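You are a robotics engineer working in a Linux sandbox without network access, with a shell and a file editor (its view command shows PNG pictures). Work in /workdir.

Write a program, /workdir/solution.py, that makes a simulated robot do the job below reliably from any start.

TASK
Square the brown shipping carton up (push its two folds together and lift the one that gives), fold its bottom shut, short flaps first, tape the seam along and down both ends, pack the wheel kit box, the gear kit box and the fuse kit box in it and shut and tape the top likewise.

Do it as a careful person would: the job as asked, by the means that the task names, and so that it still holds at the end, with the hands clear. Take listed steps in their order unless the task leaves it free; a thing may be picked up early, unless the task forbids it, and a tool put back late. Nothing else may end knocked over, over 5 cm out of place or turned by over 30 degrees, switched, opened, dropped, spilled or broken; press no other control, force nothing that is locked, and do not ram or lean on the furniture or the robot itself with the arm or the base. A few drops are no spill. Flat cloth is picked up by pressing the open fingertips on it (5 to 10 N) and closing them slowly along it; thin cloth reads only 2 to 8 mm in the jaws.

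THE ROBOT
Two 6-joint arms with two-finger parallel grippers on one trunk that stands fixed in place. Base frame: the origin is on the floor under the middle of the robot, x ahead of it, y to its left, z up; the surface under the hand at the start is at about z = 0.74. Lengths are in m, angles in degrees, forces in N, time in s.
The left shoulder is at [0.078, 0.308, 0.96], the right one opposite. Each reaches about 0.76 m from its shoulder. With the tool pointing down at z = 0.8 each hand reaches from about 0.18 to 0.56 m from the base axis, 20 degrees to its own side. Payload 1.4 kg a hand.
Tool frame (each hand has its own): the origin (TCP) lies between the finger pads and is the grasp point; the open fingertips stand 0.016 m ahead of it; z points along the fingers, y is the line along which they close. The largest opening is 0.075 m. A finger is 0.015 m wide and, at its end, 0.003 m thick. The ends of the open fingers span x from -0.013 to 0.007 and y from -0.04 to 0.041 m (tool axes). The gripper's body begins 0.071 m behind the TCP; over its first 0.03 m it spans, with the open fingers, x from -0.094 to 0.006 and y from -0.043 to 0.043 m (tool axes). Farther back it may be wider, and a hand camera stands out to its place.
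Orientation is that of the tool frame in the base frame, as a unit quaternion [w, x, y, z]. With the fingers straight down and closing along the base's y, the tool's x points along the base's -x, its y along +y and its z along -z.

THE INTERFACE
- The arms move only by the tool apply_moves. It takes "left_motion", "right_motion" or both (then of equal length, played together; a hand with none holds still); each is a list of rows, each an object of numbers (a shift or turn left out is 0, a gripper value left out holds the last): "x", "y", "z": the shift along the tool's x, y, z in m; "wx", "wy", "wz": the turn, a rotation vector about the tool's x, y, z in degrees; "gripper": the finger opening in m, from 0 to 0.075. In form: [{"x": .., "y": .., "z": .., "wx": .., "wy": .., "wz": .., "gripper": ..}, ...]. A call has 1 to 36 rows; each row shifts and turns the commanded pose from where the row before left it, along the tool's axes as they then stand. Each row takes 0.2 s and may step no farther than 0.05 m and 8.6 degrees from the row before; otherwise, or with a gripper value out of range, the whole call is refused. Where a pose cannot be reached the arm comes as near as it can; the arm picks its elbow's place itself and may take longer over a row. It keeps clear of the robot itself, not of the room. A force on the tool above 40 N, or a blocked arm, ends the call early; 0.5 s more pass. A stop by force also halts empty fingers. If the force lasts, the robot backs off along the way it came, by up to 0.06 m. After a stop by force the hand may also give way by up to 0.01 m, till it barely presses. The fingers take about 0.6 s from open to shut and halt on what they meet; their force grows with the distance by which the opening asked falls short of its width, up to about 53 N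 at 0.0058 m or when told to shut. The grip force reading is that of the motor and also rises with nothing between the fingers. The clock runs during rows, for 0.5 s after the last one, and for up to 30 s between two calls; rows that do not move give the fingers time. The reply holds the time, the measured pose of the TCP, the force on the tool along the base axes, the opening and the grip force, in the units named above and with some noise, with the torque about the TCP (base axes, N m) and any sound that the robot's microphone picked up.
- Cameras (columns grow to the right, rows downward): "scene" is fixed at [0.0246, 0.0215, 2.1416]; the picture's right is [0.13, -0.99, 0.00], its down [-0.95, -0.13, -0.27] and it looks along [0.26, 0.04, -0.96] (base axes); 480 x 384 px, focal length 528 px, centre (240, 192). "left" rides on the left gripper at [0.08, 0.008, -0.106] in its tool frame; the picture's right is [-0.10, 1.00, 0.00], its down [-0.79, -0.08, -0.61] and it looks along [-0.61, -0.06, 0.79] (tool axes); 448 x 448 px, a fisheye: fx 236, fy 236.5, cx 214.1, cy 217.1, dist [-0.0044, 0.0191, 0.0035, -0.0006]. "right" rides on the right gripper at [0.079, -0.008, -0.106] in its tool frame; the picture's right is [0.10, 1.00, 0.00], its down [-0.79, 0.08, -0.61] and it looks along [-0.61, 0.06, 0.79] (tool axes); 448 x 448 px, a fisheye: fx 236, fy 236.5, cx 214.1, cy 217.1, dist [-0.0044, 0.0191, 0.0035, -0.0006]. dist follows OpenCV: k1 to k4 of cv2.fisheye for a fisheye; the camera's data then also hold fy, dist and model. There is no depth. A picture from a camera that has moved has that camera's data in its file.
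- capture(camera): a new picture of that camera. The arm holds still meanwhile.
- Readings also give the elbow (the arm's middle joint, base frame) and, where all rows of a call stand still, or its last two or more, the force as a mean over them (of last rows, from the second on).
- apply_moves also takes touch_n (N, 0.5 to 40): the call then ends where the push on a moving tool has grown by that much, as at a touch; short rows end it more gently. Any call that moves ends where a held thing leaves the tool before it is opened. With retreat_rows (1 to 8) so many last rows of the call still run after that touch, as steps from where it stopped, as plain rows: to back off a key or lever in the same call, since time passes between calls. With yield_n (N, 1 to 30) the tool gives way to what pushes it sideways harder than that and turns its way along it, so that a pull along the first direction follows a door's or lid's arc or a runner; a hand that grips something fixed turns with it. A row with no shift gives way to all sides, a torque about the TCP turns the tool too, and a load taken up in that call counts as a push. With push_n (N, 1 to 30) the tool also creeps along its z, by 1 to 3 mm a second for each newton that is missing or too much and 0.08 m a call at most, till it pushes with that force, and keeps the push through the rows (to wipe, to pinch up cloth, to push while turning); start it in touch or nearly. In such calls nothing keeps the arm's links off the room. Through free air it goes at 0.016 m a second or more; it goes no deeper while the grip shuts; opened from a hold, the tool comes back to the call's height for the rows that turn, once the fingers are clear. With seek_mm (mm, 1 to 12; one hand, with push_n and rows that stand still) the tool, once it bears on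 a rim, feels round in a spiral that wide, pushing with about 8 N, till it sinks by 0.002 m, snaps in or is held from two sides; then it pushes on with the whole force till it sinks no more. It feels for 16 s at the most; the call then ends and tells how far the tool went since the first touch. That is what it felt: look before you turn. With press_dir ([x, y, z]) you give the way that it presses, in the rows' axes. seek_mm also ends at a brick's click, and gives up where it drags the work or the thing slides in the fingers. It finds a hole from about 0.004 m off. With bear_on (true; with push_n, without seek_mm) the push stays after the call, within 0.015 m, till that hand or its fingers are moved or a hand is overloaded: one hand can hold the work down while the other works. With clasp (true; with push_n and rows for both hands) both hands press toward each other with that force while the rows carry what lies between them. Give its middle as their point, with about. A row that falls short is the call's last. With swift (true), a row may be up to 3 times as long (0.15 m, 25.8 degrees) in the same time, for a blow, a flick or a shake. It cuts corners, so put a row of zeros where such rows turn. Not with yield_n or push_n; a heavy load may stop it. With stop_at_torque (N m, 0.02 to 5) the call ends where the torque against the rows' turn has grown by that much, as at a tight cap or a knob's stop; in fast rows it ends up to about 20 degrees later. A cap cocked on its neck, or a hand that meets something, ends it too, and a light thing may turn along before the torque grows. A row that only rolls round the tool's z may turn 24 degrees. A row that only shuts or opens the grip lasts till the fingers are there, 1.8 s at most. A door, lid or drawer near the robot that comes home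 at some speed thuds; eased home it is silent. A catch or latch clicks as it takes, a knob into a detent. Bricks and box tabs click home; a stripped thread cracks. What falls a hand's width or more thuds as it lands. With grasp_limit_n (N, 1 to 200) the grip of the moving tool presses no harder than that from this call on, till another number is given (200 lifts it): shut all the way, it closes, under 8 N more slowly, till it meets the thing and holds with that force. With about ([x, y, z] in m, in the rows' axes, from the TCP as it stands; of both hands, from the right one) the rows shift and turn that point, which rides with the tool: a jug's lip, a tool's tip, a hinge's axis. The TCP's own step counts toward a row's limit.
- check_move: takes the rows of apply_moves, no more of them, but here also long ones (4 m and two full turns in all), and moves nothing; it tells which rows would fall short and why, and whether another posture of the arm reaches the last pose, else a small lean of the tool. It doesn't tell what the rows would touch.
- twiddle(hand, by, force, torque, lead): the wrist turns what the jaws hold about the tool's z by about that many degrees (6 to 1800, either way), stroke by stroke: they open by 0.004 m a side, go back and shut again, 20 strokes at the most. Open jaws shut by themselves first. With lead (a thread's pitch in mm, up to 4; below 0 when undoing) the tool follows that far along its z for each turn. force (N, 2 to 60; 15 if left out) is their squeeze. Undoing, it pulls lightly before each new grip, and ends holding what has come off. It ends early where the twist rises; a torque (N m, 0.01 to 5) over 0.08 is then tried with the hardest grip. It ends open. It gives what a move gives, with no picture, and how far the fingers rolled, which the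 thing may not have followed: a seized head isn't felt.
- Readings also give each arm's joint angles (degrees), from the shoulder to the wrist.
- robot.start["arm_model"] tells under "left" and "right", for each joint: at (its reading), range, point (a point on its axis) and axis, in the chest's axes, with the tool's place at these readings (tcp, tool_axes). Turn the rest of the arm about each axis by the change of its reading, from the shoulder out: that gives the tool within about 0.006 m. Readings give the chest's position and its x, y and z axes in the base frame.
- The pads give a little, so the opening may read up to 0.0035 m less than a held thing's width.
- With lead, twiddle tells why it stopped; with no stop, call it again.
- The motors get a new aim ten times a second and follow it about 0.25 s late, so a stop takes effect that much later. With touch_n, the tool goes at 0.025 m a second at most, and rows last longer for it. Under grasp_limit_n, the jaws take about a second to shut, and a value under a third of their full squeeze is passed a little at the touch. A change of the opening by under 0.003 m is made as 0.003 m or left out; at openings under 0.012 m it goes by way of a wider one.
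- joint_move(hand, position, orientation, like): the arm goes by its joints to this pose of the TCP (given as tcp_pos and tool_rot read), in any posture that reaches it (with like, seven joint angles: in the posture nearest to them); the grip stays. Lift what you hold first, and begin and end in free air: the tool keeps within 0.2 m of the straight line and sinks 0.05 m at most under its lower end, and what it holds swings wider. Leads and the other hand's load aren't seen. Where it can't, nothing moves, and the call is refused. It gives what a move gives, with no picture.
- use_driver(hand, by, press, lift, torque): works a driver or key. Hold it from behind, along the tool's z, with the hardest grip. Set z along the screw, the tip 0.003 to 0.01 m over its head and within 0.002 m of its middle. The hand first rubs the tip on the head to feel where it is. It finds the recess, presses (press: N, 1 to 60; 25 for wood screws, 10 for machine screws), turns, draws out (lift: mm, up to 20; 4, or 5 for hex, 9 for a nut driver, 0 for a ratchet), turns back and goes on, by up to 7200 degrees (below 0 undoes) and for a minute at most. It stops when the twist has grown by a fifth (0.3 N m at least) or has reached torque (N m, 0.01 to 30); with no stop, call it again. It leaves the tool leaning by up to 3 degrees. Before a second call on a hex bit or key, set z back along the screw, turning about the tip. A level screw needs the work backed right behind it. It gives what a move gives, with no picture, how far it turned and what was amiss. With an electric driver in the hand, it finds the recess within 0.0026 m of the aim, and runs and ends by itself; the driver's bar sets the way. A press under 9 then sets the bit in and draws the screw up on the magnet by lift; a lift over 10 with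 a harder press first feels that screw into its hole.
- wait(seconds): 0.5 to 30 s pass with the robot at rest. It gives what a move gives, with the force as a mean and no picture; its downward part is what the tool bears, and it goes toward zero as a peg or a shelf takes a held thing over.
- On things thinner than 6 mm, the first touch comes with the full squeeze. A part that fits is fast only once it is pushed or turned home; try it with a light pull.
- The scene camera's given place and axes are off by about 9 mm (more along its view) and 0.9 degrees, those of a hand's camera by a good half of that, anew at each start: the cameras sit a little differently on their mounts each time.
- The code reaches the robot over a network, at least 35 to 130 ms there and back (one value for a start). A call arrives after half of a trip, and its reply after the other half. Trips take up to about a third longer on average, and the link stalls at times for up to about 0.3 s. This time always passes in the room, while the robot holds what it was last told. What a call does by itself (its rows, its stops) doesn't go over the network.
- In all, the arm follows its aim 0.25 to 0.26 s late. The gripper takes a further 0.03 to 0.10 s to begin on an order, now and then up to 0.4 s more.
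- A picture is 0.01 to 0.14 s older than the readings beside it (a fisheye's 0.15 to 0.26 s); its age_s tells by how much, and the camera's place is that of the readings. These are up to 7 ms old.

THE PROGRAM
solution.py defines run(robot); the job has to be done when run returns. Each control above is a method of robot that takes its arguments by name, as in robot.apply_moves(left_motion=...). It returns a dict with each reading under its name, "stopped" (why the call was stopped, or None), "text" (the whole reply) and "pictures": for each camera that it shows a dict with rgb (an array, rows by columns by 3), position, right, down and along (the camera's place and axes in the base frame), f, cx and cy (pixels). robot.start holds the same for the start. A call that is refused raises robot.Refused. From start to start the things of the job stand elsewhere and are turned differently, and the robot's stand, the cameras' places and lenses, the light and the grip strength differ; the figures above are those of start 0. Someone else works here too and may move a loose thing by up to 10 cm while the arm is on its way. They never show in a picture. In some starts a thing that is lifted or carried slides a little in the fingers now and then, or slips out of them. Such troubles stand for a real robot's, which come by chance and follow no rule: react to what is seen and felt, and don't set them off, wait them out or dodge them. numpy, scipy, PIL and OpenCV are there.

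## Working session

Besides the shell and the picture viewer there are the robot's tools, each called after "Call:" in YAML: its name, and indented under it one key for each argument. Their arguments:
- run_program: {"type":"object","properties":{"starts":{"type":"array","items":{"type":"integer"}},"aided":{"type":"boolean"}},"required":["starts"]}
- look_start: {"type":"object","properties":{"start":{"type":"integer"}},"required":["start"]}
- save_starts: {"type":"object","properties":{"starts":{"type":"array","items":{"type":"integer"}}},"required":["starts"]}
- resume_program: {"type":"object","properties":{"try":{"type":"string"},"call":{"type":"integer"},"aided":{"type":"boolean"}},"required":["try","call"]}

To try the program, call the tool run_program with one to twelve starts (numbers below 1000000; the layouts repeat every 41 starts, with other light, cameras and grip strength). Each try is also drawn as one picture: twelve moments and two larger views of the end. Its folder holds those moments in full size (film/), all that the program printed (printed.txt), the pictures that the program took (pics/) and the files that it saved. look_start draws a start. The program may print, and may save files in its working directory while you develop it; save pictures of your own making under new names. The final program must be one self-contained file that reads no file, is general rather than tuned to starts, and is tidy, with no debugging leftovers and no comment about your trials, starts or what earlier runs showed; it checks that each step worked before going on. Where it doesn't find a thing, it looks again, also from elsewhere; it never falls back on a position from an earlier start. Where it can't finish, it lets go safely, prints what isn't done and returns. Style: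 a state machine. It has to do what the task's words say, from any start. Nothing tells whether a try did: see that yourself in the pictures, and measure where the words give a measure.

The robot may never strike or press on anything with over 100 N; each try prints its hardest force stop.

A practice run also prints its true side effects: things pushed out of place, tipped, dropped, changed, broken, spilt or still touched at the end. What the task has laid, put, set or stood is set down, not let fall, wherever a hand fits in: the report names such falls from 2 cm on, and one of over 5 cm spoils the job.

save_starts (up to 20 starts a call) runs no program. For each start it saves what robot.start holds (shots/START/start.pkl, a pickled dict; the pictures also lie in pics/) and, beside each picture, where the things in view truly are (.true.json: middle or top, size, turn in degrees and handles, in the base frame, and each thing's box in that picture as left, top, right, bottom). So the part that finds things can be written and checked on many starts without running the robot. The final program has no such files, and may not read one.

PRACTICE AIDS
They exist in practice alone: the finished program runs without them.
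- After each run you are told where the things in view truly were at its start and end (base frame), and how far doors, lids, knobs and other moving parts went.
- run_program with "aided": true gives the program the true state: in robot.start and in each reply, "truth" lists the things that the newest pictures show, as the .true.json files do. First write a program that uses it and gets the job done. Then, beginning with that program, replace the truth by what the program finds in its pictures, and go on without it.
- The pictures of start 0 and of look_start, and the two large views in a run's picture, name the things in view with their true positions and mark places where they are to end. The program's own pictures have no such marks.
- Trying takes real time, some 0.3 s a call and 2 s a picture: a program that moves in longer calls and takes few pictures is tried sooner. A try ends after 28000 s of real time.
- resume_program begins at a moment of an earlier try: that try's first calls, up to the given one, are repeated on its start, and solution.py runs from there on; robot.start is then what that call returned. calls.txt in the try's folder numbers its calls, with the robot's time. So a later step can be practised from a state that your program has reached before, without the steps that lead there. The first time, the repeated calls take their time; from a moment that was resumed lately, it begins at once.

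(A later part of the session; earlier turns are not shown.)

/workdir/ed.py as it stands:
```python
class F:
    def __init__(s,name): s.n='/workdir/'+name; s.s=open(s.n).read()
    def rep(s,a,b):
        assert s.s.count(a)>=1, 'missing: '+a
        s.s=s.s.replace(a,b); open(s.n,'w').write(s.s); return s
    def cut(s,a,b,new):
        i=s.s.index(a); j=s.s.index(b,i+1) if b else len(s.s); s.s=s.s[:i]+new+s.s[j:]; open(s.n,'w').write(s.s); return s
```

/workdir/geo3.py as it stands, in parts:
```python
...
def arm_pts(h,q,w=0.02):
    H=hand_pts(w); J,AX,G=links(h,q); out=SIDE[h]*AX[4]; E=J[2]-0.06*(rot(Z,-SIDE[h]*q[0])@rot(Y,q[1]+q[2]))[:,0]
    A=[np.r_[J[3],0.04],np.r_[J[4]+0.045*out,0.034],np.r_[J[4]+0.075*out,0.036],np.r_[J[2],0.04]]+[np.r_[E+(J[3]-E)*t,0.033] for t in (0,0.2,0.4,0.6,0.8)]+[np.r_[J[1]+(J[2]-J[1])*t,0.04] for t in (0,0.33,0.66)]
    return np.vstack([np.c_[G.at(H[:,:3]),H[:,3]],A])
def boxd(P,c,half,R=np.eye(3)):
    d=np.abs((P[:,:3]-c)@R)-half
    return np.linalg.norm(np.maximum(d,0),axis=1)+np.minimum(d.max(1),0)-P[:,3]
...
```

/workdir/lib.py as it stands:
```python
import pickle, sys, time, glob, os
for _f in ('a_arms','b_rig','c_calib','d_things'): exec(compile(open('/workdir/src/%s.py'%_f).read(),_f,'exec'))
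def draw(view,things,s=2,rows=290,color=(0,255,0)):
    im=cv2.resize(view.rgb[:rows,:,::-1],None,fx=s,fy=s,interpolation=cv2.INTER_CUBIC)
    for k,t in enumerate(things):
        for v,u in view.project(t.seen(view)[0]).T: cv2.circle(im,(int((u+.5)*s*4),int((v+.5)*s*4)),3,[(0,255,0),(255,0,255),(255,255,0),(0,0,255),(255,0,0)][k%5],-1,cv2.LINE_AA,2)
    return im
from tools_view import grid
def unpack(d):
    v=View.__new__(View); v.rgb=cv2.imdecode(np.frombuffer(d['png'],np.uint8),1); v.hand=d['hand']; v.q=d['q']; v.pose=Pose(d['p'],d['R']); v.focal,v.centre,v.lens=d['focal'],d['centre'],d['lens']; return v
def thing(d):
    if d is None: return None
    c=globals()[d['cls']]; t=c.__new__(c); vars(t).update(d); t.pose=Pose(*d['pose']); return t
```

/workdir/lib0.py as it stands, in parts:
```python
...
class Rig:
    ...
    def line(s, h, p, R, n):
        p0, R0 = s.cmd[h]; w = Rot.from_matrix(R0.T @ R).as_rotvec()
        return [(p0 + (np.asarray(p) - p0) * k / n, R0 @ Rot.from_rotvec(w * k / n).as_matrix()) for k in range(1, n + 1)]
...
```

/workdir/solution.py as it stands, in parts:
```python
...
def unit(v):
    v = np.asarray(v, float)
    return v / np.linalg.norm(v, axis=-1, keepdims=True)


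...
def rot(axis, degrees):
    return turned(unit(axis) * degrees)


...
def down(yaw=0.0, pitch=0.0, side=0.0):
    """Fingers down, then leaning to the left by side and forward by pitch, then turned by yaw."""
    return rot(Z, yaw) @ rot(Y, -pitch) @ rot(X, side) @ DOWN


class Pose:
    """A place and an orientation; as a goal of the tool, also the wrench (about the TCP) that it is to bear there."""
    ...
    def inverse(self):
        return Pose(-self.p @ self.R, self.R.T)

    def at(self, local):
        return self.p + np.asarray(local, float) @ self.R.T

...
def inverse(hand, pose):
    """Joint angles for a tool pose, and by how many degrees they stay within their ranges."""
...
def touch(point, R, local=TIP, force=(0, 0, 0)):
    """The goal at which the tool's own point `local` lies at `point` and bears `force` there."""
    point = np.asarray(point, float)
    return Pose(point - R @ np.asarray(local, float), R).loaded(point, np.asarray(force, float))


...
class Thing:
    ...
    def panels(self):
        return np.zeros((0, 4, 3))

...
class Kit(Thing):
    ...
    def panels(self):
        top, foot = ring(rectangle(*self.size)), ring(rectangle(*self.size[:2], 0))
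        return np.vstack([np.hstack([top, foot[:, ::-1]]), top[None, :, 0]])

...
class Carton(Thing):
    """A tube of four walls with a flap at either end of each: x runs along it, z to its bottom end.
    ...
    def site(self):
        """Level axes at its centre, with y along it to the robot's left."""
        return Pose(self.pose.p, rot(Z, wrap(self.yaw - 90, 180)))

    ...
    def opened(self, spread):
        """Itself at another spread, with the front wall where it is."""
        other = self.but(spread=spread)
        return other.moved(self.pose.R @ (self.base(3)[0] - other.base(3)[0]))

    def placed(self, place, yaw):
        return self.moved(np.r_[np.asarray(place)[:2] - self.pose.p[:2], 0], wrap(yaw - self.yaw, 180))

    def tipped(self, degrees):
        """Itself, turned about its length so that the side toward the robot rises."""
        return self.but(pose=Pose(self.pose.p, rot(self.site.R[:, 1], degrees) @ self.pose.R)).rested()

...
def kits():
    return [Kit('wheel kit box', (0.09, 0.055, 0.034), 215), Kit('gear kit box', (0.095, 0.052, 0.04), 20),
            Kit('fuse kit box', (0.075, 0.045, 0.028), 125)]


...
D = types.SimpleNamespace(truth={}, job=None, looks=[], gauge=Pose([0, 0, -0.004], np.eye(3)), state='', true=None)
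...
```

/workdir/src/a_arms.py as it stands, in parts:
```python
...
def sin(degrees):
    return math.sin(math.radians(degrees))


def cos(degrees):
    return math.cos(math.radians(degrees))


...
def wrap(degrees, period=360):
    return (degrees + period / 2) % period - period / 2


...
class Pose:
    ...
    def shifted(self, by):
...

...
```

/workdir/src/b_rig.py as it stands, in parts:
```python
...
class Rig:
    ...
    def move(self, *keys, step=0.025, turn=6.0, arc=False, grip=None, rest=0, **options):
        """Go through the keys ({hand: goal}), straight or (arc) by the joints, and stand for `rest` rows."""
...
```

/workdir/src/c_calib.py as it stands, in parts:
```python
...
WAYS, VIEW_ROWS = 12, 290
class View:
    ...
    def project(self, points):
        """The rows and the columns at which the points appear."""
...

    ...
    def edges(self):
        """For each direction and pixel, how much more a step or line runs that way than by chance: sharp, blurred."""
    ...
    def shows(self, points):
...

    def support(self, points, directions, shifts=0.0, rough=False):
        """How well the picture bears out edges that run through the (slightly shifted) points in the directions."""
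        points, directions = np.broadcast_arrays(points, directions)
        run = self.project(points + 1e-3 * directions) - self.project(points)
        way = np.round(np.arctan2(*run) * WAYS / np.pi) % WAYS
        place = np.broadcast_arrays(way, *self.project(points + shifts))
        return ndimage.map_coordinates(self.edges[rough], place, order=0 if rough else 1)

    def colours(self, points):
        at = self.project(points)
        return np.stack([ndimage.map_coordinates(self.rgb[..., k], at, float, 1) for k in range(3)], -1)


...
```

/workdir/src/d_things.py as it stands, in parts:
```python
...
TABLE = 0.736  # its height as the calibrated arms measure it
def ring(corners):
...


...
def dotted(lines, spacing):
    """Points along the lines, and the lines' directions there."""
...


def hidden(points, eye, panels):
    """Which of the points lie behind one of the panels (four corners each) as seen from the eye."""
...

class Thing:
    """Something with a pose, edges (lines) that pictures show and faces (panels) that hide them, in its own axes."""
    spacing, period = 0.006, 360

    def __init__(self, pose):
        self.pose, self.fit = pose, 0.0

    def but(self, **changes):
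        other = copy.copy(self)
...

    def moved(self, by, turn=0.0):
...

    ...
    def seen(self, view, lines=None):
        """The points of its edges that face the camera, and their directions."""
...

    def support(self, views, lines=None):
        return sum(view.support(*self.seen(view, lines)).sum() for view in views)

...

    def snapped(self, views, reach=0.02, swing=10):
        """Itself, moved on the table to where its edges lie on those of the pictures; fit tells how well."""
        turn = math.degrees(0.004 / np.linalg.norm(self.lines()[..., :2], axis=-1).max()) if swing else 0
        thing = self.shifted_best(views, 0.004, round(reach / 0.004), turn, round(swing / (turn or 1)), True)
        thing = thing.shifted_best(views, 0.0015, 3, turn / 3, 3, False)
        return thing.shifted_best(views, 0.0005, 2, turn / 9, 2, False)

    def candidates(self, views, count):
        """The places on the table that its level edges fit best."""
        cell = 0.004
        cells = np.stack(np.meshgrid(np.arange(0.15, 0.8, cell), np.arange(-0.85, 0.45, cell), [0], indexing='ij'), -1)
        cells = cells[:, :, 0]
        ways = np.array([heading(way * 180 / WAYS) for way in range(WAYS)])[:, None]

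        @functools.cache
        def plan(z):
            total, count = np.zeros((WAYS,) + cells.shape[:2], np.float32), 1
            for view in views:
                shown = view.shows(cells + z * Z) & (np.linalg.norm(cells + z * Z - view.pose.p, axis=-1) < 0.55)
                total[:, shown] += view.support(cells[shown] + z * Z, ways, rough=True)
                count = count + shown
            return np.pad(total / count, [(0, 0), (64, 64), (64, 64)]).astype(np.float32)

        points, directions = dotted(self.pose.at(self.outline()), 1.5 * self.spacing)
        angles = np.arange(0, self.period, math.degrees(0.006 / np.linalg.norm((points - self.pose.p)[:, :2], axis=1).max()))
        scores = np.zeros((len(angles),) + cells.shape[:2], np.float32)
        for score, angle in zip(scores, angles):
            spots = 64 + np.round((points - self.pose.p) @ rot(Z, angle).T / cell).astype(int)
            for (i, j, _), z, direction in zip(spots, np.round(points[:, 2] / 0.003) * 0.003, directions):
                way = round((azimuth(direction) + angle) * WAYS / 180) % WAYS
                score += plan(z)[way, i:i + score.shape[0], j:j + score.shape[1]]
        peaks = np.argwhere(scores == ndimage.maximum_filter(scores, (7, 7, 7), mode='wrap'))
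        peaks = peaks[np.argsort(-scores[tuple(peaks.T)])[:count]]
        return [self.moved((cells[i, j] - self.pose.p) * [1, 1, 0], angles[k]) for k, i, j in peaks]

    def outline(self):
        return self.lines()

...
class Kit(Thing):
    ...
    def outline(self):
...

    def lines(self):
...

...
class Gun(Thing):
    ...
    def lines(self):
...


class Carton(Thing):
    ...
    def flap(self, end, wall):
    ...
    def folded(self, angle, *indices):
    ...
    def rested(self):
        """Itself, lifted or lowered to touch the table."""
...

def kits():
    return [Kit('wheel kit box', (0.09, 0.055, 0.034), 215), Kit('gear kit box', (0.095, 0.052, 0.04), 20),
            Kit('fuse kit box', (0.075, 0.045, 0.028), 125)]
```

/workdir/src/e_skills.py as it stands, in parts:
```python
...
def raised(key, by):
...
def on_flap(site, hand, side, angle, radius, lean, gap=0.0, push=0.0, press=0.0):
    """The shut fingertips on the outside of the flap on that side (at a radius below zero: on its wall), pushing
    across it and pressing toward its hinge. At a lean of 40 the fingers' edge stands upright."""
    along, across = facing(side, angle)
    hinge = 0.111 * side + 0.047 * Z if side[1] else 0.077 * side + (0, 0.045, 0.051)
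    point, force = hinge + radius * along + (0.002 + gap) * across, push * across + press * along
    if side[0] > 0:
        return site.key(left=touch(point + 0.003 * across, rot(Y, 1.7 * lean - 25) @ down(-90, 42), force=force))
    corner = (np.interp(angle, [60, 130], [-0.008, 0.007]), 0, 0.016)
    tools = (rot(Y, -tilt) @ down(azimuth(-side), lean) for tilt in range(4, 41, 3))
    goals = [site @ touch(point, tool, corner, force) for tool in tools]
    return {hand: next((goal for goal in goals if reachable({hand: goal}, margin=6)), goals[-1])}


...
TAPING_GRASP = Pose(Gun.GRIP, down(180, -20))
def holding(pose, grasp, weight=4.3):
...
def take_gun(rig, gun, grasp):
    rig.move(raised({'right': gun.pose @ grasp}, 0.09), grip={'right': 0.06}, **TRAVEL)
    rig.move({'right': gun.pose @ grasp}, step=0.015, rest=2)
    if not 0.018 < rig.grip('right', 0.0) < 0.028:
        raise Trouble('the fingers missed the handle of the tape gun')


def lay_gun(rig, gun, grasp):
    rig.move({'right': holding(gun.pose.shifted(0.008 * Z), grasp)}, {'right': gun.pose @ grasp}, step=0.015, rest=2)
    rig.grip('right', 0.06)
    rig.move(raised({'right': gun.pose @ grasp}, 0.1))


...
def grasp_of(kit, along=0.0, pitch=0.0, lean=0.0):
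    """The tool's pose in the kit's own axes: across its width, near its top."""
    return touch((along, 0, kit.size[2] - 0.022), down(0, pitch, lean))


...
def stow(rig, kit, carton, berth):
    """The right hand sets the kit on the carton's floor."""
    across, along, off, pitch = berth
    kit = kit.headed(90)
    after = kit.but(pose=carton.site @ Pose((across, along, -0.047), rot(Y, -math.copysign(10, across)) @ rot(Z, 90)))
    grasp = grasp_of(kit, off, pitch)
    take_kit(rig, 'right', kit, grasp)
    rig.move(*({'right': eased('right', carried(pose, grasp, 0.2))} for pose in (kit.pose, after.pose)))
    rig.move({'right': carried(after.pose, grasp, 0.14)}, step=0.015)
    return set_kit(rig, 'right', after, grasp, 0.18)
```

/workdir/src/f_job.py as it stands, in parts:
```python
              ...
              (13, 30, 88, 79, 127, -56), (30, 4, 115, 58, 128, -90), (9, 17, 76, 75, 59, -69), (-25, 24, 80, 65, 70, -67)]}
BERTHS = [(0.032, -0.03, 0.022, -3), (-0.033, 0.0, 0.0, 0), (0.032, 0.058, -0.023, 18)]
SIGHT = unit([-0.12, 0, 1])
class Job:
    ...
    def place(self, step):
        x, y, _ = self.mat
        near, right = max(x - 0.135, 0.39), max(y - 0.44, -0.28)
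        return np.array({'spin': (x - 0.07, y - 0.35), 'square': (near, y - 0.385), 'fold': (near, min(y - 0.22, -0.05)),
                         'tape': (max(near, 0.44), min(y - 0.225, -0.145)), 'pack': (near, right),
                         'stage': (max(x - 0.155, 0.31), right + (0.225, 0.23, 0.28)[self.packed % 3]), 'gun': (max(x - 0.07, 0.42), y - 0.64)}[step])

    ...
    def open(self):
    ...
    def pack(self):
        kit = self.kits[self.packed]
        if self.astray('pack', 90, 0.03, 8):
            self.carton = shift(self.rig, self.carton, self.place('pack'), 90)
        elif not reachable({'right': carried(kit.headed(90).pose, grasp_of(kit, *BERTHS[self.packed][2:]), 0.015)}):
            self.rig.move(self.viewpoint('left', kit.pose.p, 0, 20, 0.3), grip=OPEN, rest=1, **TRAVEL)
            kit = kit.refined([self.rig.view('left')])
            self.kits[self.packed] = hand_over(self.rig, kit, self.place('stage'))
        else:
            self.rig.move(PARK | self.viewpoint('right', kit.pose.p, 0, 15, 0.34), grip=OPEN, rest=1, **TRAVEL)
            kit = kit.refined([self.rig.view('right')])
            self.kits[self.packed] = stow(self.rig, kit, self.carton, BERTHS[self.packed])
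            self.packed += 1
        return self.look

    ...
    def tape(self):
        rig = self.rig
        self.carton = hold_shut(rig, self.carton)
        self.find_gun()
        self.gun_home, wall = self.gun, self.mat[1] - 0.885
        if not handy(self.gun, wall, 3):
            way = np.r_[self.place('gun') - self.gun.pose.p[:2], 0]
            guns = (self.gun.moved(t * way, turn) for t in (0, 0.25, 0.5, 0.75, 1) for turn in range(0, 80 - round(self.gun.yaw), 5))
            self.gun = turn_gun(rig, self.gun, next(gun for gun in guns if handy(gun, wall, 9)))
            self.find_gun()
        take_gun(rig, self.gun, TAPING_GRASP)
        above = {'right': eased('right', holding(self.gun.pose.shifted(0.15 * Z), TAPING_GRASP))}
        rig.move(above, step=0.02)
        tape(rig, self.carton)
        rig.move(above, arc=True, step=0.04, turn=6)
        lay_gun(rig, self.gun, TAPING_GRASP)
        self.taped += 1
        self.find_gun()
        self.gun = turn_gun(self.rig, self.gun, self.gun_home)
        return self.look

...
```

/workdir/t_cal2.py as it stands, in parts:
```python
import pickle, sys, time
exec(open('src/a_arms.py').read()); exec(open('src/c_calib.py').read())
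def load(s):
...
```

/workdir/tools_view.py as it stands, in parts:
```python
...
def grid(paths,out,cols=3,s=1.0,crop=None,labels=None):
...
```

```bash
cd /workdir && grep -n "BERTHS =" -A0 runs/054_start32/solution.py; grep -n "copysign" runs/054_start32/solution.py | cut -c1-170; sed -n '284,294p' src/e_skills.py | cut -c1-100; grep -E "stow:8|set_kit:[12] r|r Car" runs/054_start32/log.txt | cut -c1-120 | tail -16; cat > /tmp/t2.py <<'E'
exec(open('t_tape2.py').read().split("if __name__=='__main__':\n  for")[0]); exec(open('src/f_job.py').read())
def panel_d(P,q):
    a,b=q[1]-q[0],q[3]-q[0]; R=np.column_stack([unit(a),unit(b),unit(np.cross(a,b))]); return boxd(P,q.mean(0),np.array([np.linalg.norm(a)/2,np.linalg.norm(b)/2,0.0015]),R)
K=kits()
def ev(k,berth,tilt,depth):
    out=[]
    for y in (-0.28,-0.255,-0.155):
        c=Carton().opened(90).tipped(90).tipped(90).tipped(90).placed((0.39,y),90); kit=K[k]; across,along,off,pitch=berth
        pose=c.site@Pose((across,along,-0.047),rot(Y,-tilt)@rot(Z,90)); g=pose@touch((off,0,kit.size[2]-depth),down(0,pitch))
        q,m=inverse('right',g); P=arm_pts('right',q,kit.size[1]+0.004); D=np.array([panel_d(P,p) for p in c.pose.at(c.panels())]).min(0)*1000
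        out.append('m5 %.0f fing %.0f cam %.0f r%.0f'%(D[27:29].min(),D[:22].min(),D[24:26].min(),m))
    print(k,berth,tilt,depth,out)
ev(0,BERTHS[0],10,0.022); ev(0,BERTHS[0],14,0.017); ev(2,BERTHS[2],10,0.022); ev(2,BERTHS[2],14,0.017)
for t in (-10,-6,-3): ev(1,BERTHS[1],t,0.017)
for p in (-10,10,20): ev(1,(-0.03,0,0,p),-6,0.017)
E
python3 /tmp/t2.py
```

```text
1057:BERTHS = [(0.034, -0.03, 0.022, -3), (-0.034, 0.0, 0.0, 0), (0.034, 0.058, -0.023, 18)]
1042:    after = kit.but(pose=carton.site @ Pose((across, along, -0.047), rot(Y, -math.copysign(6, across)) @ rot(Z, 90)))
    rig.move(roll(-0.18, 0.15, 90), arc=True, step=0.04, turn=6)
    rig.move(roll(-end - 0.03, 0.07, 100), roll(-end - 0.025, 0.005, 100), step=0.015, rest=1)
    rig.move(roll(-end, 0.005, 100), roll(-end, 0.005, 100, -6), roll(-end, 0.05, 100, -6), roll(-en
             roll(-0.11, 0.07, 98), roll(-0.094, 0.07, 95), roll(-0.092, top, 95, -1, 6), roll(-0.08
             roll(-0.04, top, 70, 0, 8), step=0.005, turn=4)
    rig.move(straddle(site, 0.03))
    rig.move(press(-0.03, 35, 0.035), grip={'left': 0.0})
    rig.move(press(0.012, 35, 0.015), press(0.012, 35, -0.002, 16), step=0.012)
    rig.move(roll(0, top, 55, 0, 8), roll(0.04, top, 38, 0, 8), roll(0.08, top, 28, 0, 8), step=0.00
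    rig.move(roll(0.115, top, 25, 0, 7), roll(0.125, top, 25, 0, 3), roll(0.132, 0.06, 25), roll(0.1
             roll(end, 0.035, 28, 6), roll(end, -0.008, 34, 6), roll(end, -0.008, 57, 4), step=0.005
  r Car [0.386 -0.048 0.788] y89 t3 sp88 [95 90 96 90]- e[-3 0] 1 s0 f[0 0 0 0] fit0.33
  r Car [0.388 -0.258 0.788] y89 t3 sp88 [95 90 95 90]- e[-2 1] 0 s0 f[0 0 0 0] fit0.29
  r Car [0.388 -0.258 0.788] y89 t3 sp88 [95 90 95 90]- e[-4 -3] 0 s0 f[0 0 0 0] fit0.24
  . #277 stow:8 r p[0.420 -0.268 0.895] e[0 -2 1] er[0 1 0] F[0 -1 1] ff[0 0 -1] g54
  . #278 set_kit:1 r p[0.417 -0.269 0.765] e[-3 -2 2] er[0 1 0] F[0 0 1] ff[0 0 -1] g54
  . #279 set_kit:2 r p[0.420 -0.268 0.757] e[0 -1 4] er[0 0 0] F[-1 0 6] ff[0 0 2] g54
  r Car [0.393 -0.258 0.788] y89 t3 sp88 [95 90 90 90]- e[-2 -2] 1 s0 f[0 0 0 2] fit0.31
  r Car [0.393 -0.258 0.788] y89 t3 sp88 [95 90 90 90]- e[-3 3] 0 s0 f[0 0 0 0] fit0.34
  . #308 stow:8 r p[0.362 -0.259 0.901] e[1 -2 1] er[0 0 0] F[0 0 0] ff[0 0 -1] g51
  . #309 set_kit:1 r p[0.361 -0.259 0.773] e[0 -1 3] er[0 0 0] F[0 1 3] ff[0 0 -1] g51
  . #310 set_kit:2 r p[0.361 -0.257 0.764] e[0 0 4] er[1 0 0] F[1 0 8] ff[0 0 2] g51
  r Car [0.388 -0.257 0.788] y90 t3 sp88 [90 90 90 90]- e[-6 -1] 1 s0 f[0 2 0 1] fit0.26
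  . #324 stow:8 r p[0.421 -0.222 0.891] e[-1 0 3] er[1 0 0] F[-1 0 2] ff[0 0 -1] g45
  . #325 set_kit:1 r p[0.420 -0.221 0.761] e[-2 0 3] er[1 0 0] F[0 1 2] ff[0 0 -1] g45
  . #326 set_kit:2 r p[0.422 -0.221 0.756] e[1 1 8] er[1 0 0] F[-2 0 9] ff[0 0 2] g45
  r Car [0.390 -0.256 0.788] y90 t3 sp88 [90 90 90 90]- e[-2 -3] 1 s0 f[0 0 0 0] fit0.26
0 (0.032, -0.03, 0.022, -3) 10 0.022 ['m5 -7 fing 1 cam 9 r38', 'm5 -8 fing 1 cam 9 r42', 'm5 -8 fing 1 cam 9 r45']
0 (0.032, -0.03, 0.022, -3) 14 0.017 ['m5 4 fing 10 cam 9 r38', 'm5 4 fing 10 cam 9 r43', 'm5 6 fing 10 cam 9 r50']
2 (0.032, 0.058, -0.023, 18) 10 0.022 ['m5 -3 fing 4 cam 9 r34', 'm5 -1 fing 4 cam 9 r39', 'm5 5 fing 4 cam 9 r54']
2 (0.032, 0.058, -0.023, 18) 14 0.017 ['m5 9 fing 12 cam 9 r34', 'm5 11 fing 12 cam 9 r39', 'm5 18 fing 12 cam 9 r54']
1 (-0.033, 0.0, 0.0, 0) -10 0.017 ['m5 -19 fing 3 cam 10 r27', 'm5 -19 fing 3 cam 10 r27', 'm5 -16 fing 3 cam 10 r24']
1 (-0.033, 0.0, 0.0, 0) -6 0.017 ['m5 -9 fing -5 cam 10 r32', 'm5 -8 fing -5 cam 10 r32', 'm5 -3 fing -5 cam 10 r29']
1 (-0.033, 0.0, 0.0, 0) -3 0.017 ['m5 1 fing -1 cam 10 r36', 'm5 2 fing -1 cam 10 r36', 'm5 7 fing -1 cam 10 r33']
1 (-0.03, 0, 0, -10) -6 0.017 ['m5 -19 fing -2 cam 33 r31', 'm5 -20 fing -2 cam 33 r30', 'm5 -24 fing -2 cam 33 r23']
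1 (-0.03, 0, 0, 10) -6 0.017 ['m5 -5 fing -2 cam -11 r32', 'm5 -4 fing -2 cam -11 r33', 'm5 2 fing -2 cam -11 r34']
1 (-0.03, 0, 0, 20) -6 0.017 ['m5 -7 fing -2 cam -14 r27', 'm5 -5 fing -2 cam -14 r31', 'm5 4 fing -2 cam -14 r38']
```

```bash
cd /workdir && python3 - <<'E'
from ed import F
f=F('src/f_job.py')
f.rep("BERTHS = [(0.032, -0.03, 0.022, -3), (-0.033, 0.0, 0.0, 0), (0.032, 0.058, -0.023, 18)]","BERTHS = [(0.033, -0.03, 10, 0.022, -3), (-0.033, 0.0, -5, 0.0, 0), (0.033, 0.058, 9, -0.023, 18)]")
f.rep("BERTHS[self.packed][2:]","BERTHS[self.packed][3:]").rep("max(y - 0.44, -0.28)","max(y - 0.44, self.gun.pose.p[1] + 0.26, -0.28)")
f.rep("self.gun.pose.shifted(0.15 * Z)","self.gun.pose.shifted((0, 0.03, 0.2))").rep("rig.move(above, step=0.02)","rig.move({'right': holding(self.gun.pose.shifted(0.07 * Z), TAPING_GRASP)}, above, step=0.02)")
f.rep("        lay_gun(rig, self.gun, TAPING_GRASP)","        rig.move({'right': holding(self.gun.pose.shifted(0.07 * Z), TAPING_GRASP)}, step=0.02)\n        lay_gun(rig, self.gun, TAPING_GRASP)")
e=F('src/e_skills.py')
e.rep("across, along, off, pitch = berth","across, along, tilt, off, pitch = berth").rep("rot(Y, -math.copysign(10, across))","rot(Y, -tilt)").rep("kit.size[2] - 0.022","kit.size[2] - 0.018").rep("roll(-0.04, top, 70, 0, 8)","roll(-0.04, top, 76, 0, 8)")
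e.rep("    rig.move(raised({'right': gun.pose @ grasp}, 0.1))","    rig.move(raised({'right': gun.pose @ grasp}, 0.075))").rep("raised({'right': gun.pose @ grasp}, 0.09)","raised({'right': gun.pose @ grasp}, 0.075)")
E
export OMP_NUM_THREADS=1; (python3 dry2.py all | cut -c1-200 | grep -v 'carton flaps' > /tmp/dry.txt &) ; cat > /tmp/t.py <<'E'
exec(open('/workdir/lib.py').read())
ims=[];lab=[]
for r,idx in (('056_start7',None),):
    L=[l for l in pickle.load(open('runs/%s/looks.pkl'%r,'rb')) if l['prior']['cls']=='Carton' and l['how']=='refined']
    for k in (2,3,4,5,7,10):
        l=L[k]
        for v in l['views']: ims.append(draw(unpack(v),[],1)); lab.append(str(k))
grid(ims,'v/a.png',3,1,None,lab)
E
python3 /tmp/t.py
```

```text
(no output)
```

View /workdir/v/a.png

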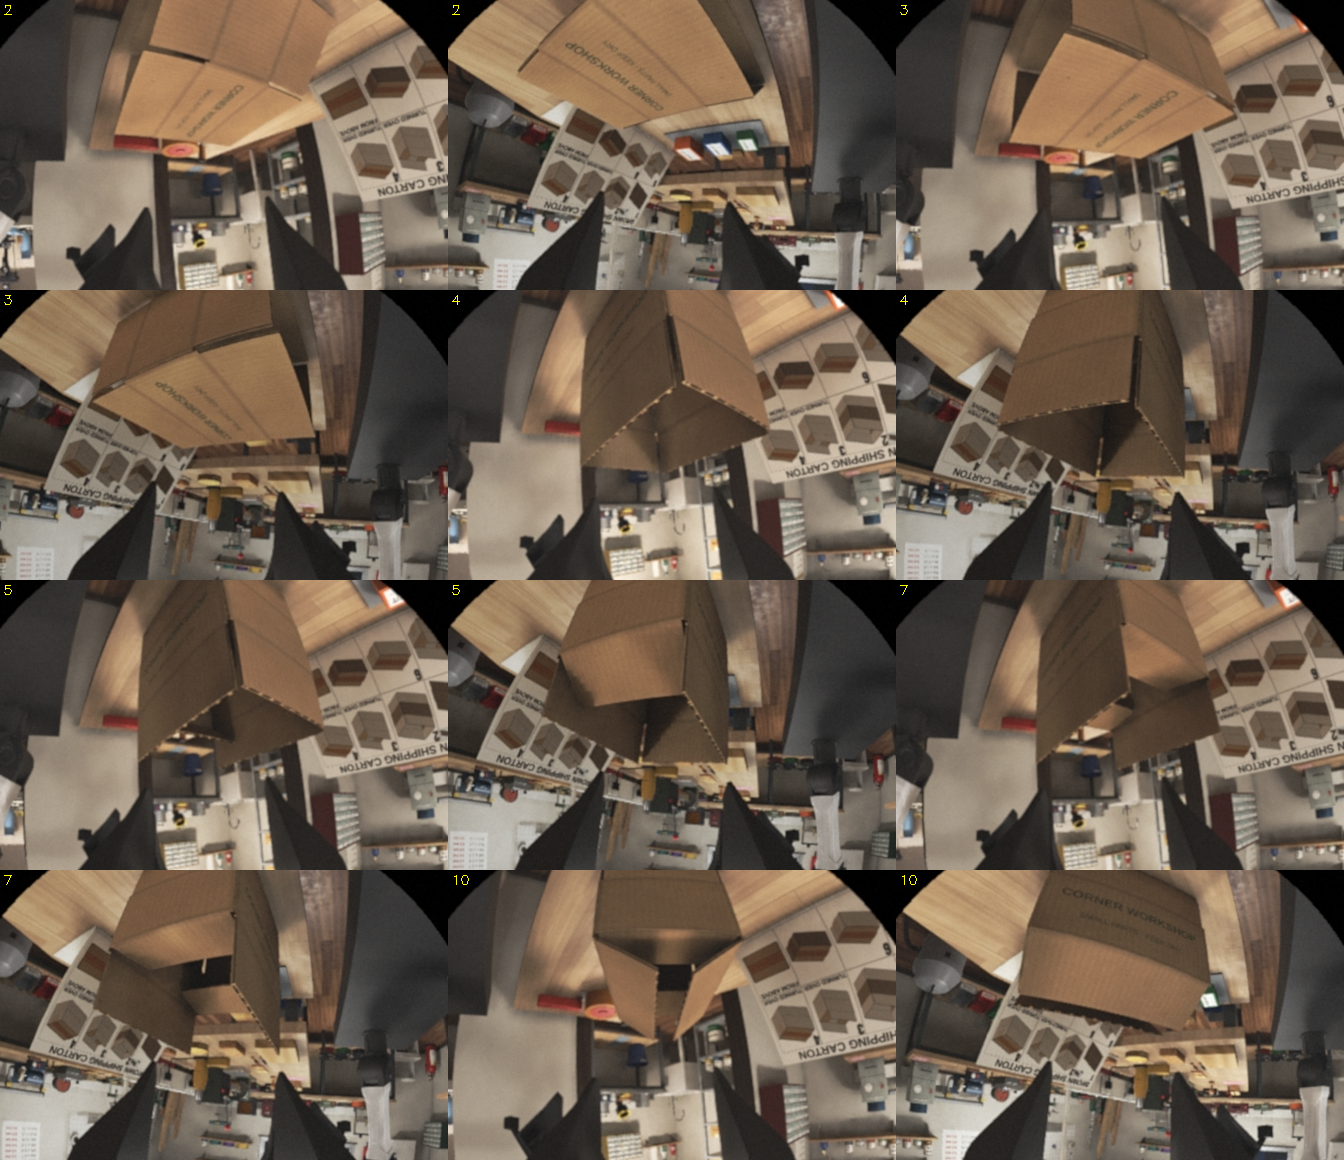

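```bash
cd /workdir && cat /tmp/dry.txt; cat > data.py <<'E'
"""all carton looks with truth"""
exec(open('/workdir/lib.py').read())
def looks(pattern='0*',cls='Carton'):
    out=[]
    for f in sorted(glob.glob('/workdir/runs/%s/looks.pkl'%pattern)):
        last=None
        for l in pickle.load(open(f,'rb')):
            if l['prior']['cls']!=cls or not l['true']: continue
            t=thing(l['true'])
            if l['how']=='refined' and l['views']: out.append(dict(name='%s#%d'%(f.split('/')[-2].replace('_start','s'),l['n']),packed=l['views'],prior=thing(l['prior']),true=t,last=last,seen=thing(l['seen'])))
            last=t
    return out
def views(l): return [unpack(v) for v in l['packed']]
def level(t):
    R=rot(Z,t.yaw-90)@rot(Y,90*t.turns)@Carton().pose.R
    return t.but(pose=Pose(t.pose.p,R)).rested() if t.spread>10 else t.but(pose=Pose([*t.pose.p[:2],TABLE+0.0065],R))
def f0(v): return '['+' '.join('%d'%round(a) for a in v)+']'
def tell(t): return 'y%.0f t%d sp%.0f '%(t.yaw,t.turns,t.spread)+''.join(f0(f) if np.abs(f).max()>4 else '-' for f in t.flaps)
E
cat > /tmp/t.py <<'E'
exec(open('/workdir/data.py').read())
L=looks(); print(len(L),collections.Counter((l['true'].turns,l['true'].spread<10) for l in L))
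S=collections.defaultdict(list)
for l in L[::2]:
    t=level(l['true'])
    if t.spread<10: continue
    V=views(l); t=t.snapped(V,0.008,2); P=t.panels()
    def add(k,line):
        for v in V:
            p,d=t.seen(v,line[None]); ok=v.shows(p) if len(p) else []
            if np.sum(ok): S[k]+=list(v.support(p[ok],d[ok]))
    for w in range(4):
        add(('fold',t.turns%2),P[w,1:3])
        for e in range(2):
            r=ring(t.flap(e,w)); a=t.flaps[e,w]; c='0' if a<20 else '50' if a<70 else '90'; up='lying' if t.turns%2==0 else 'up' if e==t.turns//2 else 'down'
            add(('hinge',up,c),r[0]); add(('side',up,c),r[1]); add(('side',up,c),r[3]); add(('rim',up,c),r[2])
for k in sorted(S,key=str): print(k,len(S[k]),'%.2f'%np.mean(S[k]))
E
OMP_NUM_THREADS=1 python3 /tmp/t.py
```

```text
98 Counter({(1, False): 49, (0, True): 24, (3, False): 15, (0, False): 9, (2, False): 1})
('fold', 0) 247 0.25
('fold', 1) 2246 0.42
('hinge', 'down', '0') 1899 0.09
('hinge', 'down', '90') 574 0.27
('hinge', 'lying', '0') 702 0.14
('hinge', 'up', '0') 2853 0.11
('hinge', 'up', '50') 600 0.35
('hinge', 'up', '90') 1069 0.27
('rim', 'down', '0') 1050 0.20
('rim', 'down', '90') 32 -0.08
('rim', 'lying', '0') 875 0.35
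('rim', 'up', '0') 1696 0.30
('rim', 'up', '50') 520 0.33
('rim', 'up', '90') 675 0.12
('side', 'down', '0') 1138 0.48
('side', 'down', '90') 99 0.17
('side', 'lying', '0') 553 0.28
('side', 'up', '0') 1740 0.29
('side', 'up', '50') 366 0.16
('side', 'up', '90') 594 0.31
```

```bash
cd /workdir && cat /tmp/dry.txt; python3 - <<'E'
from ed import F
d=F('src/d_things.py')
d.cut("    def support(self, views, lines=None):","    def snapped",'''    def support(self, views, rough=False, lines=None):
        return sum(view.support(*self.seen(view, lines), rough=rough).sum() for view in views)

    def rated(self, views):
        shown = sum(view.shows(self.seen(view)[0]).sum() for view in views)
        return self.but(fit=self.support(views) / max(shown, 30))

    def nearby(self, views, step, shifts, turn, turns, rough=True, count=1):
        """Itself at the best peaks in a grid of places and turns around where it is."""
        offsets, angles = np.arange(-shifts, shifts + 1) * step, np.arange(-turns, turns + 1) * turn
        grid = np.stack(np.meshgrid(offsets, offsets, 0, indexing='ij'), -1)
        scores = np.zeros((len(angles), len(offsets), len(offsets)))
        for view in views:
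            points, directions = self.seen(view)
            for layer, R in zip(scores, (rot(Z, angle) for angle in angles)):
                layer += view.support(self.pose.p + (points - self.pose.p) @ R.T, directions @ R.T, grid, rough).sum(-1)
        return [self.moved(grid[i, j, 0], angles[k]) for k, i, j in peaks(scores, 5, count)]

''')
d.cut("    def snapped","    def candidates",'''    def snapped(self, views, reach, swing):
        """Itself, moved on the table to where its edges lie on those of the pictures; fit tells how well."""
        turn = math.degrees(0.004 / np.linalg.norm(self.lines()[..., :2], axis=-1).max())
        [thing] = self.nearby(views, 0.004, round(reach / 0.004), turn, round(swing / turn))
        [thing] = thing.nearby(views, 0.0015, 3, turn / 3, 3, False)
        return thing.nearby(views, 0.0005, 2, turn / 9, 2, False)[0].rated(views)

''')
d.cut("        peaks = np.argwhere","    def outline(self):\n        return self.lines()","""        return [self.moved((cells[i, j] - self.pose.p) * [1, 1, 0], angles[k]) for k, i, j in peaks(scores, 7, count)]

""")
d.rep("class Thing:",'''def peaks(scores, apart, count):
    tops = np.argwhere(scores == ndimage.maximum_filter(scores, apart))
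    return tops[np.argsort(-scores[tuple(tops.T)])[:count]]


class Thing:''')
d.rep("\n\ndef kits():",'''
    def varied(self, change):
        """Itself, changed in place (two values, mm), direction, spread and upper flaps (degrees)."""
        other = self.moved(np.r_[change[:2], 0] / 1000, change[2])
        if self.spread < 10:
            return other
        flaps = self.flaps.copy()
        flaps[self.turns // 2] += change[4:] * (self.turns % 2)
        return other.but(spread=np.clip(self.spread + change[3], 12, 135), flaps=flaps).rested()

    def drawn_in(self, views, width):
        """One step toward the edges that the pictures show within `width` pixels of its own."""
        points, directions = dotted(self.pose.at(self.lines()), self.spacing)
        others = [dotted(other.pose.at(other.lines()), self.spacing)[0] for other in map(self.varied, 0.1 * np.eye(8))]
        offsets, normal, target = np.linspace(-width, width, 4 * width + 1)[:, None], np.eye(8) * 0.02, np.zeros(8)
        for view in views:
            free = ~hidden(points, view.pose.p, self.pose.at(self.panels())) & view.shows(points)
            at, way, across = view.crossing(points[free], directions[free])
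            support = view.sample(way, at[:, None] + offsets * across[:, None])
            odds = np.exp(6 * support - 2 * (offsets / width) ** 2)
            miss, weight = (odds * offsets).sum(0) / odds.sum(0), np.maximum((odds * support).sum(0) / odds.sum(0), 0)
            slope = np.array([10 * ((view.project(other[free]) - at) * across).sum(0) for other in others])
            normal, target = normal + (slope * weight) @ slope.T, target + (slope * weight) @ miss
        return self.varied(np.linalg.solve(normal, target))

    def with_flaps_seen(self, views):
        carton, end = self, self.turns // 2
        for wall in range(4 if self.turns % 2 else 0):
            bent = (carton.folded(angle, (end, wall)) for angle in range(-12, 115, 6))
            carton = max(bent, key=lambda c: c.support(views, True, ring(c.flap(end, wall))[1:]))
        return carton

    def fitted(self, views):
        carton = self
        for width in (8, 6, 4, 0, 4, 3, 2, 2):
            carton = carton.drawn_in(views, width) if width else carton.with_flaps_seen(views)
        return carton.rated(views)

    def refined(self, views, reach=0.05, swing=15):
        spreads = [0] if self.spread < 10 else [0, -14, 14]
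        guesses = [guess for change in spreads
                   for guess in self.varied(change * np.eye(8)[3]).nearby(views, 0.007, round(reach / 0.007), 3, swing // 3, count=3)]
        guesses.sort(key=lambda guess: -guess.support(views, True))
        return max((guess.fitted(views) for guess in guesses[:4]), key=lambda guess: guess.support(views))


def kits():''')
c=F('src/c_calib.py')
c.cut("    def support(self, points, directions","    def colours",'''    def crossing(self, points, directions):
        """For edges through the points: their pixels, the number of the way that they run, and their normals."""
        at = self.project(points)
        angle = np.arctan2(*(self.project(points + 1e-3 * directions) - at))
        return at, np.round(angle * WAYS / np.pi) % WAYS, np.array([np.cos(angle), -np.sin(angle)])

    def sample(self, way, at, rough=False):
        return ndimage.map_coordinates(self.edges[rough], np.broadcast_arrays(way, *at), order=0 if rough else 1)

    def support(self, points, directions, shifts=0.0, rough=False):
        """How well the picture bears out edges that run through the (slightly shifted) points in the directions."""
        return self.sample(self.crossing(*np.broadcast_arrays(points, directions))[1], self.project(points + shifts), rough)

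''')
E
cat > t_car.py <<'E'
exec(open('/workdir/data.py').read())
import multiprocessing
L=looks()
def err(s,t):
    e=1000*(s.pose.p-t.pose.p)[:2]; return np.r_[e,wrap(s.yaw-t.yaw,180),s.spread-t.spread,(s.flaps-t.flaps)[t.turns//2]*(t.turns%2)]
def one(k):
    l=L[k]; V=views(l); t=level(l['true']); p=l['prior']
    if MODE=='far':
        r=np.random.default_rng(k); p=p.moved(np.r_[r.uniform(-0.035,0.035,2),0],r.uniform(-10,10))
        if t.turns%2: p=p.folded(r.choice([0,50,90]),(t.turns//2,r.integers(4)))
    t0=time.time(); s=p.refined(V); dt=time.time()-t0; ref=t.fitted(V)
    return k,err(s,t),s.fit,s.support(V),err(ref,t),ref.fit,ref.support(V),dt
MODE=sys.argv[1]
if __name__=='__main__':
    R=multiprocessing.Pool(2).map(one,range(len(L)))
    E=np.array([r[1] for r in R]); print('med',f0(np.median(np.abs(E),0)),'p90',f0(np.percentile(np.abs(E),90,0)),'fit',np.percentile([r[2] for r in R],[0,5,50]).round(2),'t',np.mean([r[7] for r in R]))
    for k,e,f,s,e0,f0_,s0,dt in R:
        if np.abs(e[:2]).max()>8 or np.abs(e[2:4]).max()>3 or np.abs(e[4:]).max()>7: print(k,L[k]['name'],tell(L[k]['true']),f0(e),'%.2f %.0f | ref'%(f,s),f0(e0),'%.2f %.0f'%(f0_,s0))
E
OMP_NUM_THREADS=1 python3 t_car.py near
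```

```text
med [4 3 0 1 1 1 3 1] p90 [18 15 4 12 13 56 96 6] fit [0.01 0.16 0.28] t 3.0799976903565076
2 045s2#39 y84 t0 sp2 -- [-77 11 0 0 0 0 0 0] 0.22 98 | ref [-2 1 0 0 0 0 0 0] 0.39 188
3 045s2#45 y85 t0 sp2 -- [-76 8 0 0 0 0 0 0] 0.23 104 | ref [-1 0 0 0 0 0 0 0] 0.41 201
4 045s2#51 y85 t0 sp2 -- [-76 7 0 0 0 0 0 0] 0.23 102 | ref [-1 1 0 0 0 0 0 0] 0.41 199
5 045s2#63 y87 t0 sp45 -- [-70 5 -1 -1 0 0 0 0] 0.20 119 | ref [4 -1 -1 -1 0 0 0 0] 0.29 207
14 045s28#87 y91 t0 sp88 -- [3 20 0 -14 0 0 0 0] 0.29 187 | ref [-1 -1 -1 0 0 0 0 0] 0.22 140
15 045s28#96 y90 t1 sp88 -- [-20 2 12 -14 -7 5 -4 1] 0.22 140 | ref [0 4 1 -3 -4 5 -4 -1] 0.23 138
21 045s32#72 y94 t1 sp85 -- [0 2 0 0 0 11 -3 0] 0.22 123 | ref [0 3 0 0 1 10 -3 -1] 0.21 116
24 047s32#81 y112 t1 sp69 [4 -2 11 -1]- [-1 0 -1 2 -1 10 -7 0] 0.26 148 | ref [-1 0 -1 2 -1 10 -7 -1] 0.27 151
25 047s32#88 y122 t1 sp65 [4 -2 9 -1]- [-74 46 -36 -5 1 3 -14 -13] 0.16 90 | ref [-3 1 -1 2 -1 7 -6 2] 0.39 215
26 047s32#95 y143 t1 sp63 [4 -2 9 -1]- [-80 34 -37 -12 -4 -2 -4 8] 0.14 74 | ref [-5 0 -1 3 -2 2 -3 2] 0.36 177
27 047s32#102 y164 t1 sp67 [4 -1 9 -1]- [-76 16 87 -12 3 90 108 5] 0.12 56 | ref [-6 3 0 3 -2 1 69 0] 0.33 180
28 049s32#84 y92 t1 sp94 [0 0 13 -1]- [-4 -5 2 -1 -3 7 -3 1] 0.26 142 | ref [-2 1 0 -2 1 8 -8 0] 0.21 118
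29 049s32#96 y94 t1 sp56 [1 -2 8 0]- [-2 105 -5 47 -6 16 19 6] 0.13 66 | ref [-3 1 0 1 -1 2 -1 1] 0.26 142
30 049s32#103 y117 t1 sp55 [1 -3 9 0]- [11 5 -7 7 11 20 -7 73] 0.16 87 | ref [-2 1 0 1 -1 7 -8 1] 0.31 174
31 049s32#110 y137 t1 sp54 [1 -4 9 0]- [-56 32 -61 -1 -1 2 97 -6] 0.01 7 | ref [-6 0 -2 4 0 2 -6 3] 0.32 156
32 049s32#117 y164 t1 sp59 [1 -3 9 0]- [-86 -13 -85 14 -1 4 -5 6] 0.19 95 | ref [-6 6 0 6 2 2 68 -5] 0.33 171
33 051s32#80 y96 t1 sp85 [0 -2 33 0]- [1 0 0 0 1 8 -22 0] 0.24 129 | ref [0 0 0 0 1 8 -22 0] 0.24 133
34 051s32#88 y100 t1 sp86 [20 -2 32 -1]- [-2 -1 0 0 -4 6 -12 1] 0.29 154 | ref [-2 0 0 0 -4 6 -13 1] 0.29 154
35 051s32#96 y100 t1 sp87 [42 -2 32 -2]- [-3 1 0 1 11 9 -14 2] 0.25 138 | ref [-3 1 0 1 11 9 -14 2] 0.25 137
36 051s32#104 y99 t1 sp88 [97 -2 97 -2]- [-2 1 0 1 3 7 3 1] 0.27 164 | ref [-2 1 0 1 3 7 3 1] 0.27 164
38 051s32#120 y122 t1 sp87 [97 1 96 52]- [-1 1 -1 2 2 4 -98 2] 0.39 211 | ref [-2 1 -1 2 2 4 -98 2] 0.39 212
39 051s32#129 y116 t1 sp88 [97 15 96 52][-1 8 1 0] [-5 10 0 8 -7 59 -7 4] 0.35 180 | ref [-1 2 0 0 2 4 7 4] 0.33 182
41 051s32#145 y115 t1 sp88 [97 17 96 52][-1 8 1 0] [-5 8 0 8 7 56 -106 4] 0.38 210 | ref [0 0 0 0 4 4 9 4] 0.32 172
43 051s32#161 y116 t1 sp88 [97 18 96 52][-1 8 1 0] [-4 3 0 5 0 56 -103 2] 0.39 219 | ref [-3 1 0 3 3 56 -102 3] 0.35 204
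44 052s32#93 y93 t1 sp88 [1 -2 57 0]- [-2 -3 1 1 -3 9 8 0] 0.22 124 | ref [-1 1 0 0 0 10 7 0] 0.21 116
45 052s32#114 y94 t1 sp87 [43 -2 57 0]- [-3 2 1 0 1 7 7 2] 0.26 146 | ref [-3 2 1 0 2 7 7 2] 0.26 147
46 052s32#122 y94 t1 sp88 [98 -2 98 -1]- [-1 -1 0 1 5 8 2 1] 0.22 130 | ref [-1 -1 0 1 5 8 2 1] 0.22 131
47 052s32#129 y125 t1 sp88 [98 -1 98 -1]- [-6 -1 -2 4 -96 1 5 2] 0.39 164 | ref [-6 -1 -2 4 -96 1 5 3] 0.39 164
48 052s32#150 y124 t1 sp87 [98 1 98 17]- [-2 3 0 3 -95 4 -98 -11] 0.37 175 | ref [-4 2 -1 3 1 3 6 -10] 0.34 169
51 052s32#199 y124 t1 sp87 [98 1 98 18]- [-2 3 0 3 -92 4 -112 0] 0.34 174 | ref [-2 2 0 2 -92 4 6 0] 0.39 177
52 053s32#129 y124 t1 sp89 [98 -1 98 -1]- [-7 1 -1 3 -96 2 6 2] 0.40 168 | ref [-7 1 -1 3 -96 2 6 2] 0.40 167
53 053s32#152 y124 t1 sp88 [98 -1 98 52]- [-3 4 -1 4 2 4 8 4] 0.34 155 | ref [-3 4 -1 4 2 4 8 4] 0.34 155
54 053s32#175 y129 t1 sp87 [98 52 98 52]- [5 -7 -1 -6 17 0 -96 3] 0.29 168 | ref [0 1 -1 1 14 1 -14 3] 0.34 158
55 054s32#217 y132 t1 sp88 [98 90 98 90]- [-6 0 -1 4 -11 -23 -31 -10] 0.29 162 | ref [-4 -1 -1 2 -10 1 -31 -10] 0.27 149
56 054s32#224 y91 t1 sp88 [98 90 98 90]- [-4 2 0 -2 -32 -37 -34 18] 0.26 176 | ref [-4 2 0 -1 -32 -37 -34 18] 0.27 178
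60 054s32#269 y89 t3 sp88 [95 90 95 90]- [-6 12 0 -12 2 1 0 1] 0.29 163 | ref [0 -1 0 -1 -2 -2 1 7] 0.26 153
64 054s32#332 y90 t3 sp88 [90 90 90 90]- [-4 11 0 -11 6 0 -1 2] 0.30 170 | ref [2 -1 0 -1 -2 -2 0 7] 0.24 138
66 055s32#355 y88 t3 sp88 [90 90 90 90][1 -1 53 -2] [-4 2 1 -3 -2 0 7 6] 0.26 158 | ref [-1 1 1 1 -1 -1 9 8] 0.26 151
68 055s32#377 y88 t3 sp88 [90 90 90 90][88 -1 84 -2] [-5 0 1 -4 6 1 5 4] 0.26 158 | ref [-2 1 1 2 6 0 6 5] 0.25 146
70 055s32#399 y124 t3 sp89 [90 90 90 90][88 52 88 -2] [-4 4 0 -3 0 5 4 1] 0.31 143 | ref [-4 4 0 -3 0 4 4 1] 0.31 143
71 055s32#414 y127 t3 sp89 [90 90 90 90][88 51 88 52] [0 3 0 -1 8 5 11 2] 0.28 118 | ref [0 3 0 -1 8 5 11 3] 0.28 119
72 055s32#451 y128 t3 sp89 [90 90 90 90][90 90 90 90] [-5 0 -1 -4 -50 -14 -80 -36] 0.27 134 | ref [-2 -2 0 -1 -3 -14 -2 9] 0.30 123
79 056s6#52 y91 t0 sp91 -- [2 15 0 -10 0 0 0 0] 0.28 171 | ref [2 5 0 -2 0 0 0 0] 0.26 160
80 056s6#61 y97 t1 sp78 -- [-1 6 0 0 0 91 -5 2] 0.23 132 | ref [-1 6 0 1 1 92 -5 2] 0.21 113
81 056s6#77 y96 t1 sp87 [1 -2 56 0]- [-3 6 0 2 0 98 7 4] 0.27 147 | ref [-1 6 -1 1 -1 103 8 2] 0.24 135
82 056s6#92 y96 t1 sp88 [56 -2 56 -1]- [-2 4 0 0 3 101 5 3] 0.32 179 | ref [-2 4 0 0 3 97 5 3] 0.31 177
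83 056s6#99 y96 t1 sp88 [98 -2 98 -1]- [-2 4 0 -1 2 56 3 3] 0.28 176 | ref [-2 3 0 -1 2 56 3 3] 0.28 175
84 056s6#106 y126 t1 sp88 [98 -2 98 -1]- [-3 4 0 3 -98 0 3 2] 0.40 169 | ref [-3 4 0 3 -98 0 3 2] 0.40 168
85 056s6#121 y126 t1 sp87 [98 -1 98 52]- [10 -14 0 -14 -18 88 -107 5] 0.27 144 | ref [0 6 0 3 0 68 -29 5] 0.29 141
86 056s6#136 y129 t1 sp87 [98 52 98 52]- [1 6 0 3 0 1 -31 4] 0.37 182 | ref [1 6 0 2 0 1 -32 3] 0.36 181
90 056s7#52 y94 t0 sp91 -- [1 25 0 -18 0 0 0 0] 0.25 157 | ref [1 2 0 -2 0 0 0 0] 0.21 123
91 056s7#61 y93 t1 sp85 -- [-1 1 1 0 -4 10 -4 -1] 0.18 103 | ref [1 3 0 -1 -4 11 -6 -1] 0.17 97
92 056s7#76 y92 t1 sp87 [1 -1 51 0]- [-15 35 -7 -13 1 -17 3 5] 0.20 112 | ref [1 0 0 -2 -6 12 11 0] 0.20 110
93 056s7#91 y92 t1 sp88 [54 -1 51 -1]- [-4 4 0 -5 9 85 12 2] 0.22 130 | ref [-1 4 0 -2 8 87 10 2] 0.22 125
94 056s7#98 y92 t1 sp88 [98 -1 98 -1]- [-16 36 -8 -15 -96 55 -13 2] 0.19 112 | ref [-1 3 1 -3 9 67 6 1] 0.15 92
95 056s7#105 y125 t1 sp87 [98 -1 98 -1]- [5 8 3 -4 1 5 5 2] 0.23 126 | ref [-4 2 -1 3 -102 2 5 -4] 0.27 115
96 056s7#120 y125 t1 sp87 [98 -1 98 52]- [-4 1 -4 6 2 68 -96 5] 0.24 117 | ref [-5 1 -4 6 1 67 -97 5] 0.24 119
97 056s7#134 y127 t1 sp87 [98 52 98 52]- [2 -8 -2 -5 11 14 -103 6] 0.29 163 | ref [-4 2 -2 5 -11 14 -28 6] 0.28 143
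```

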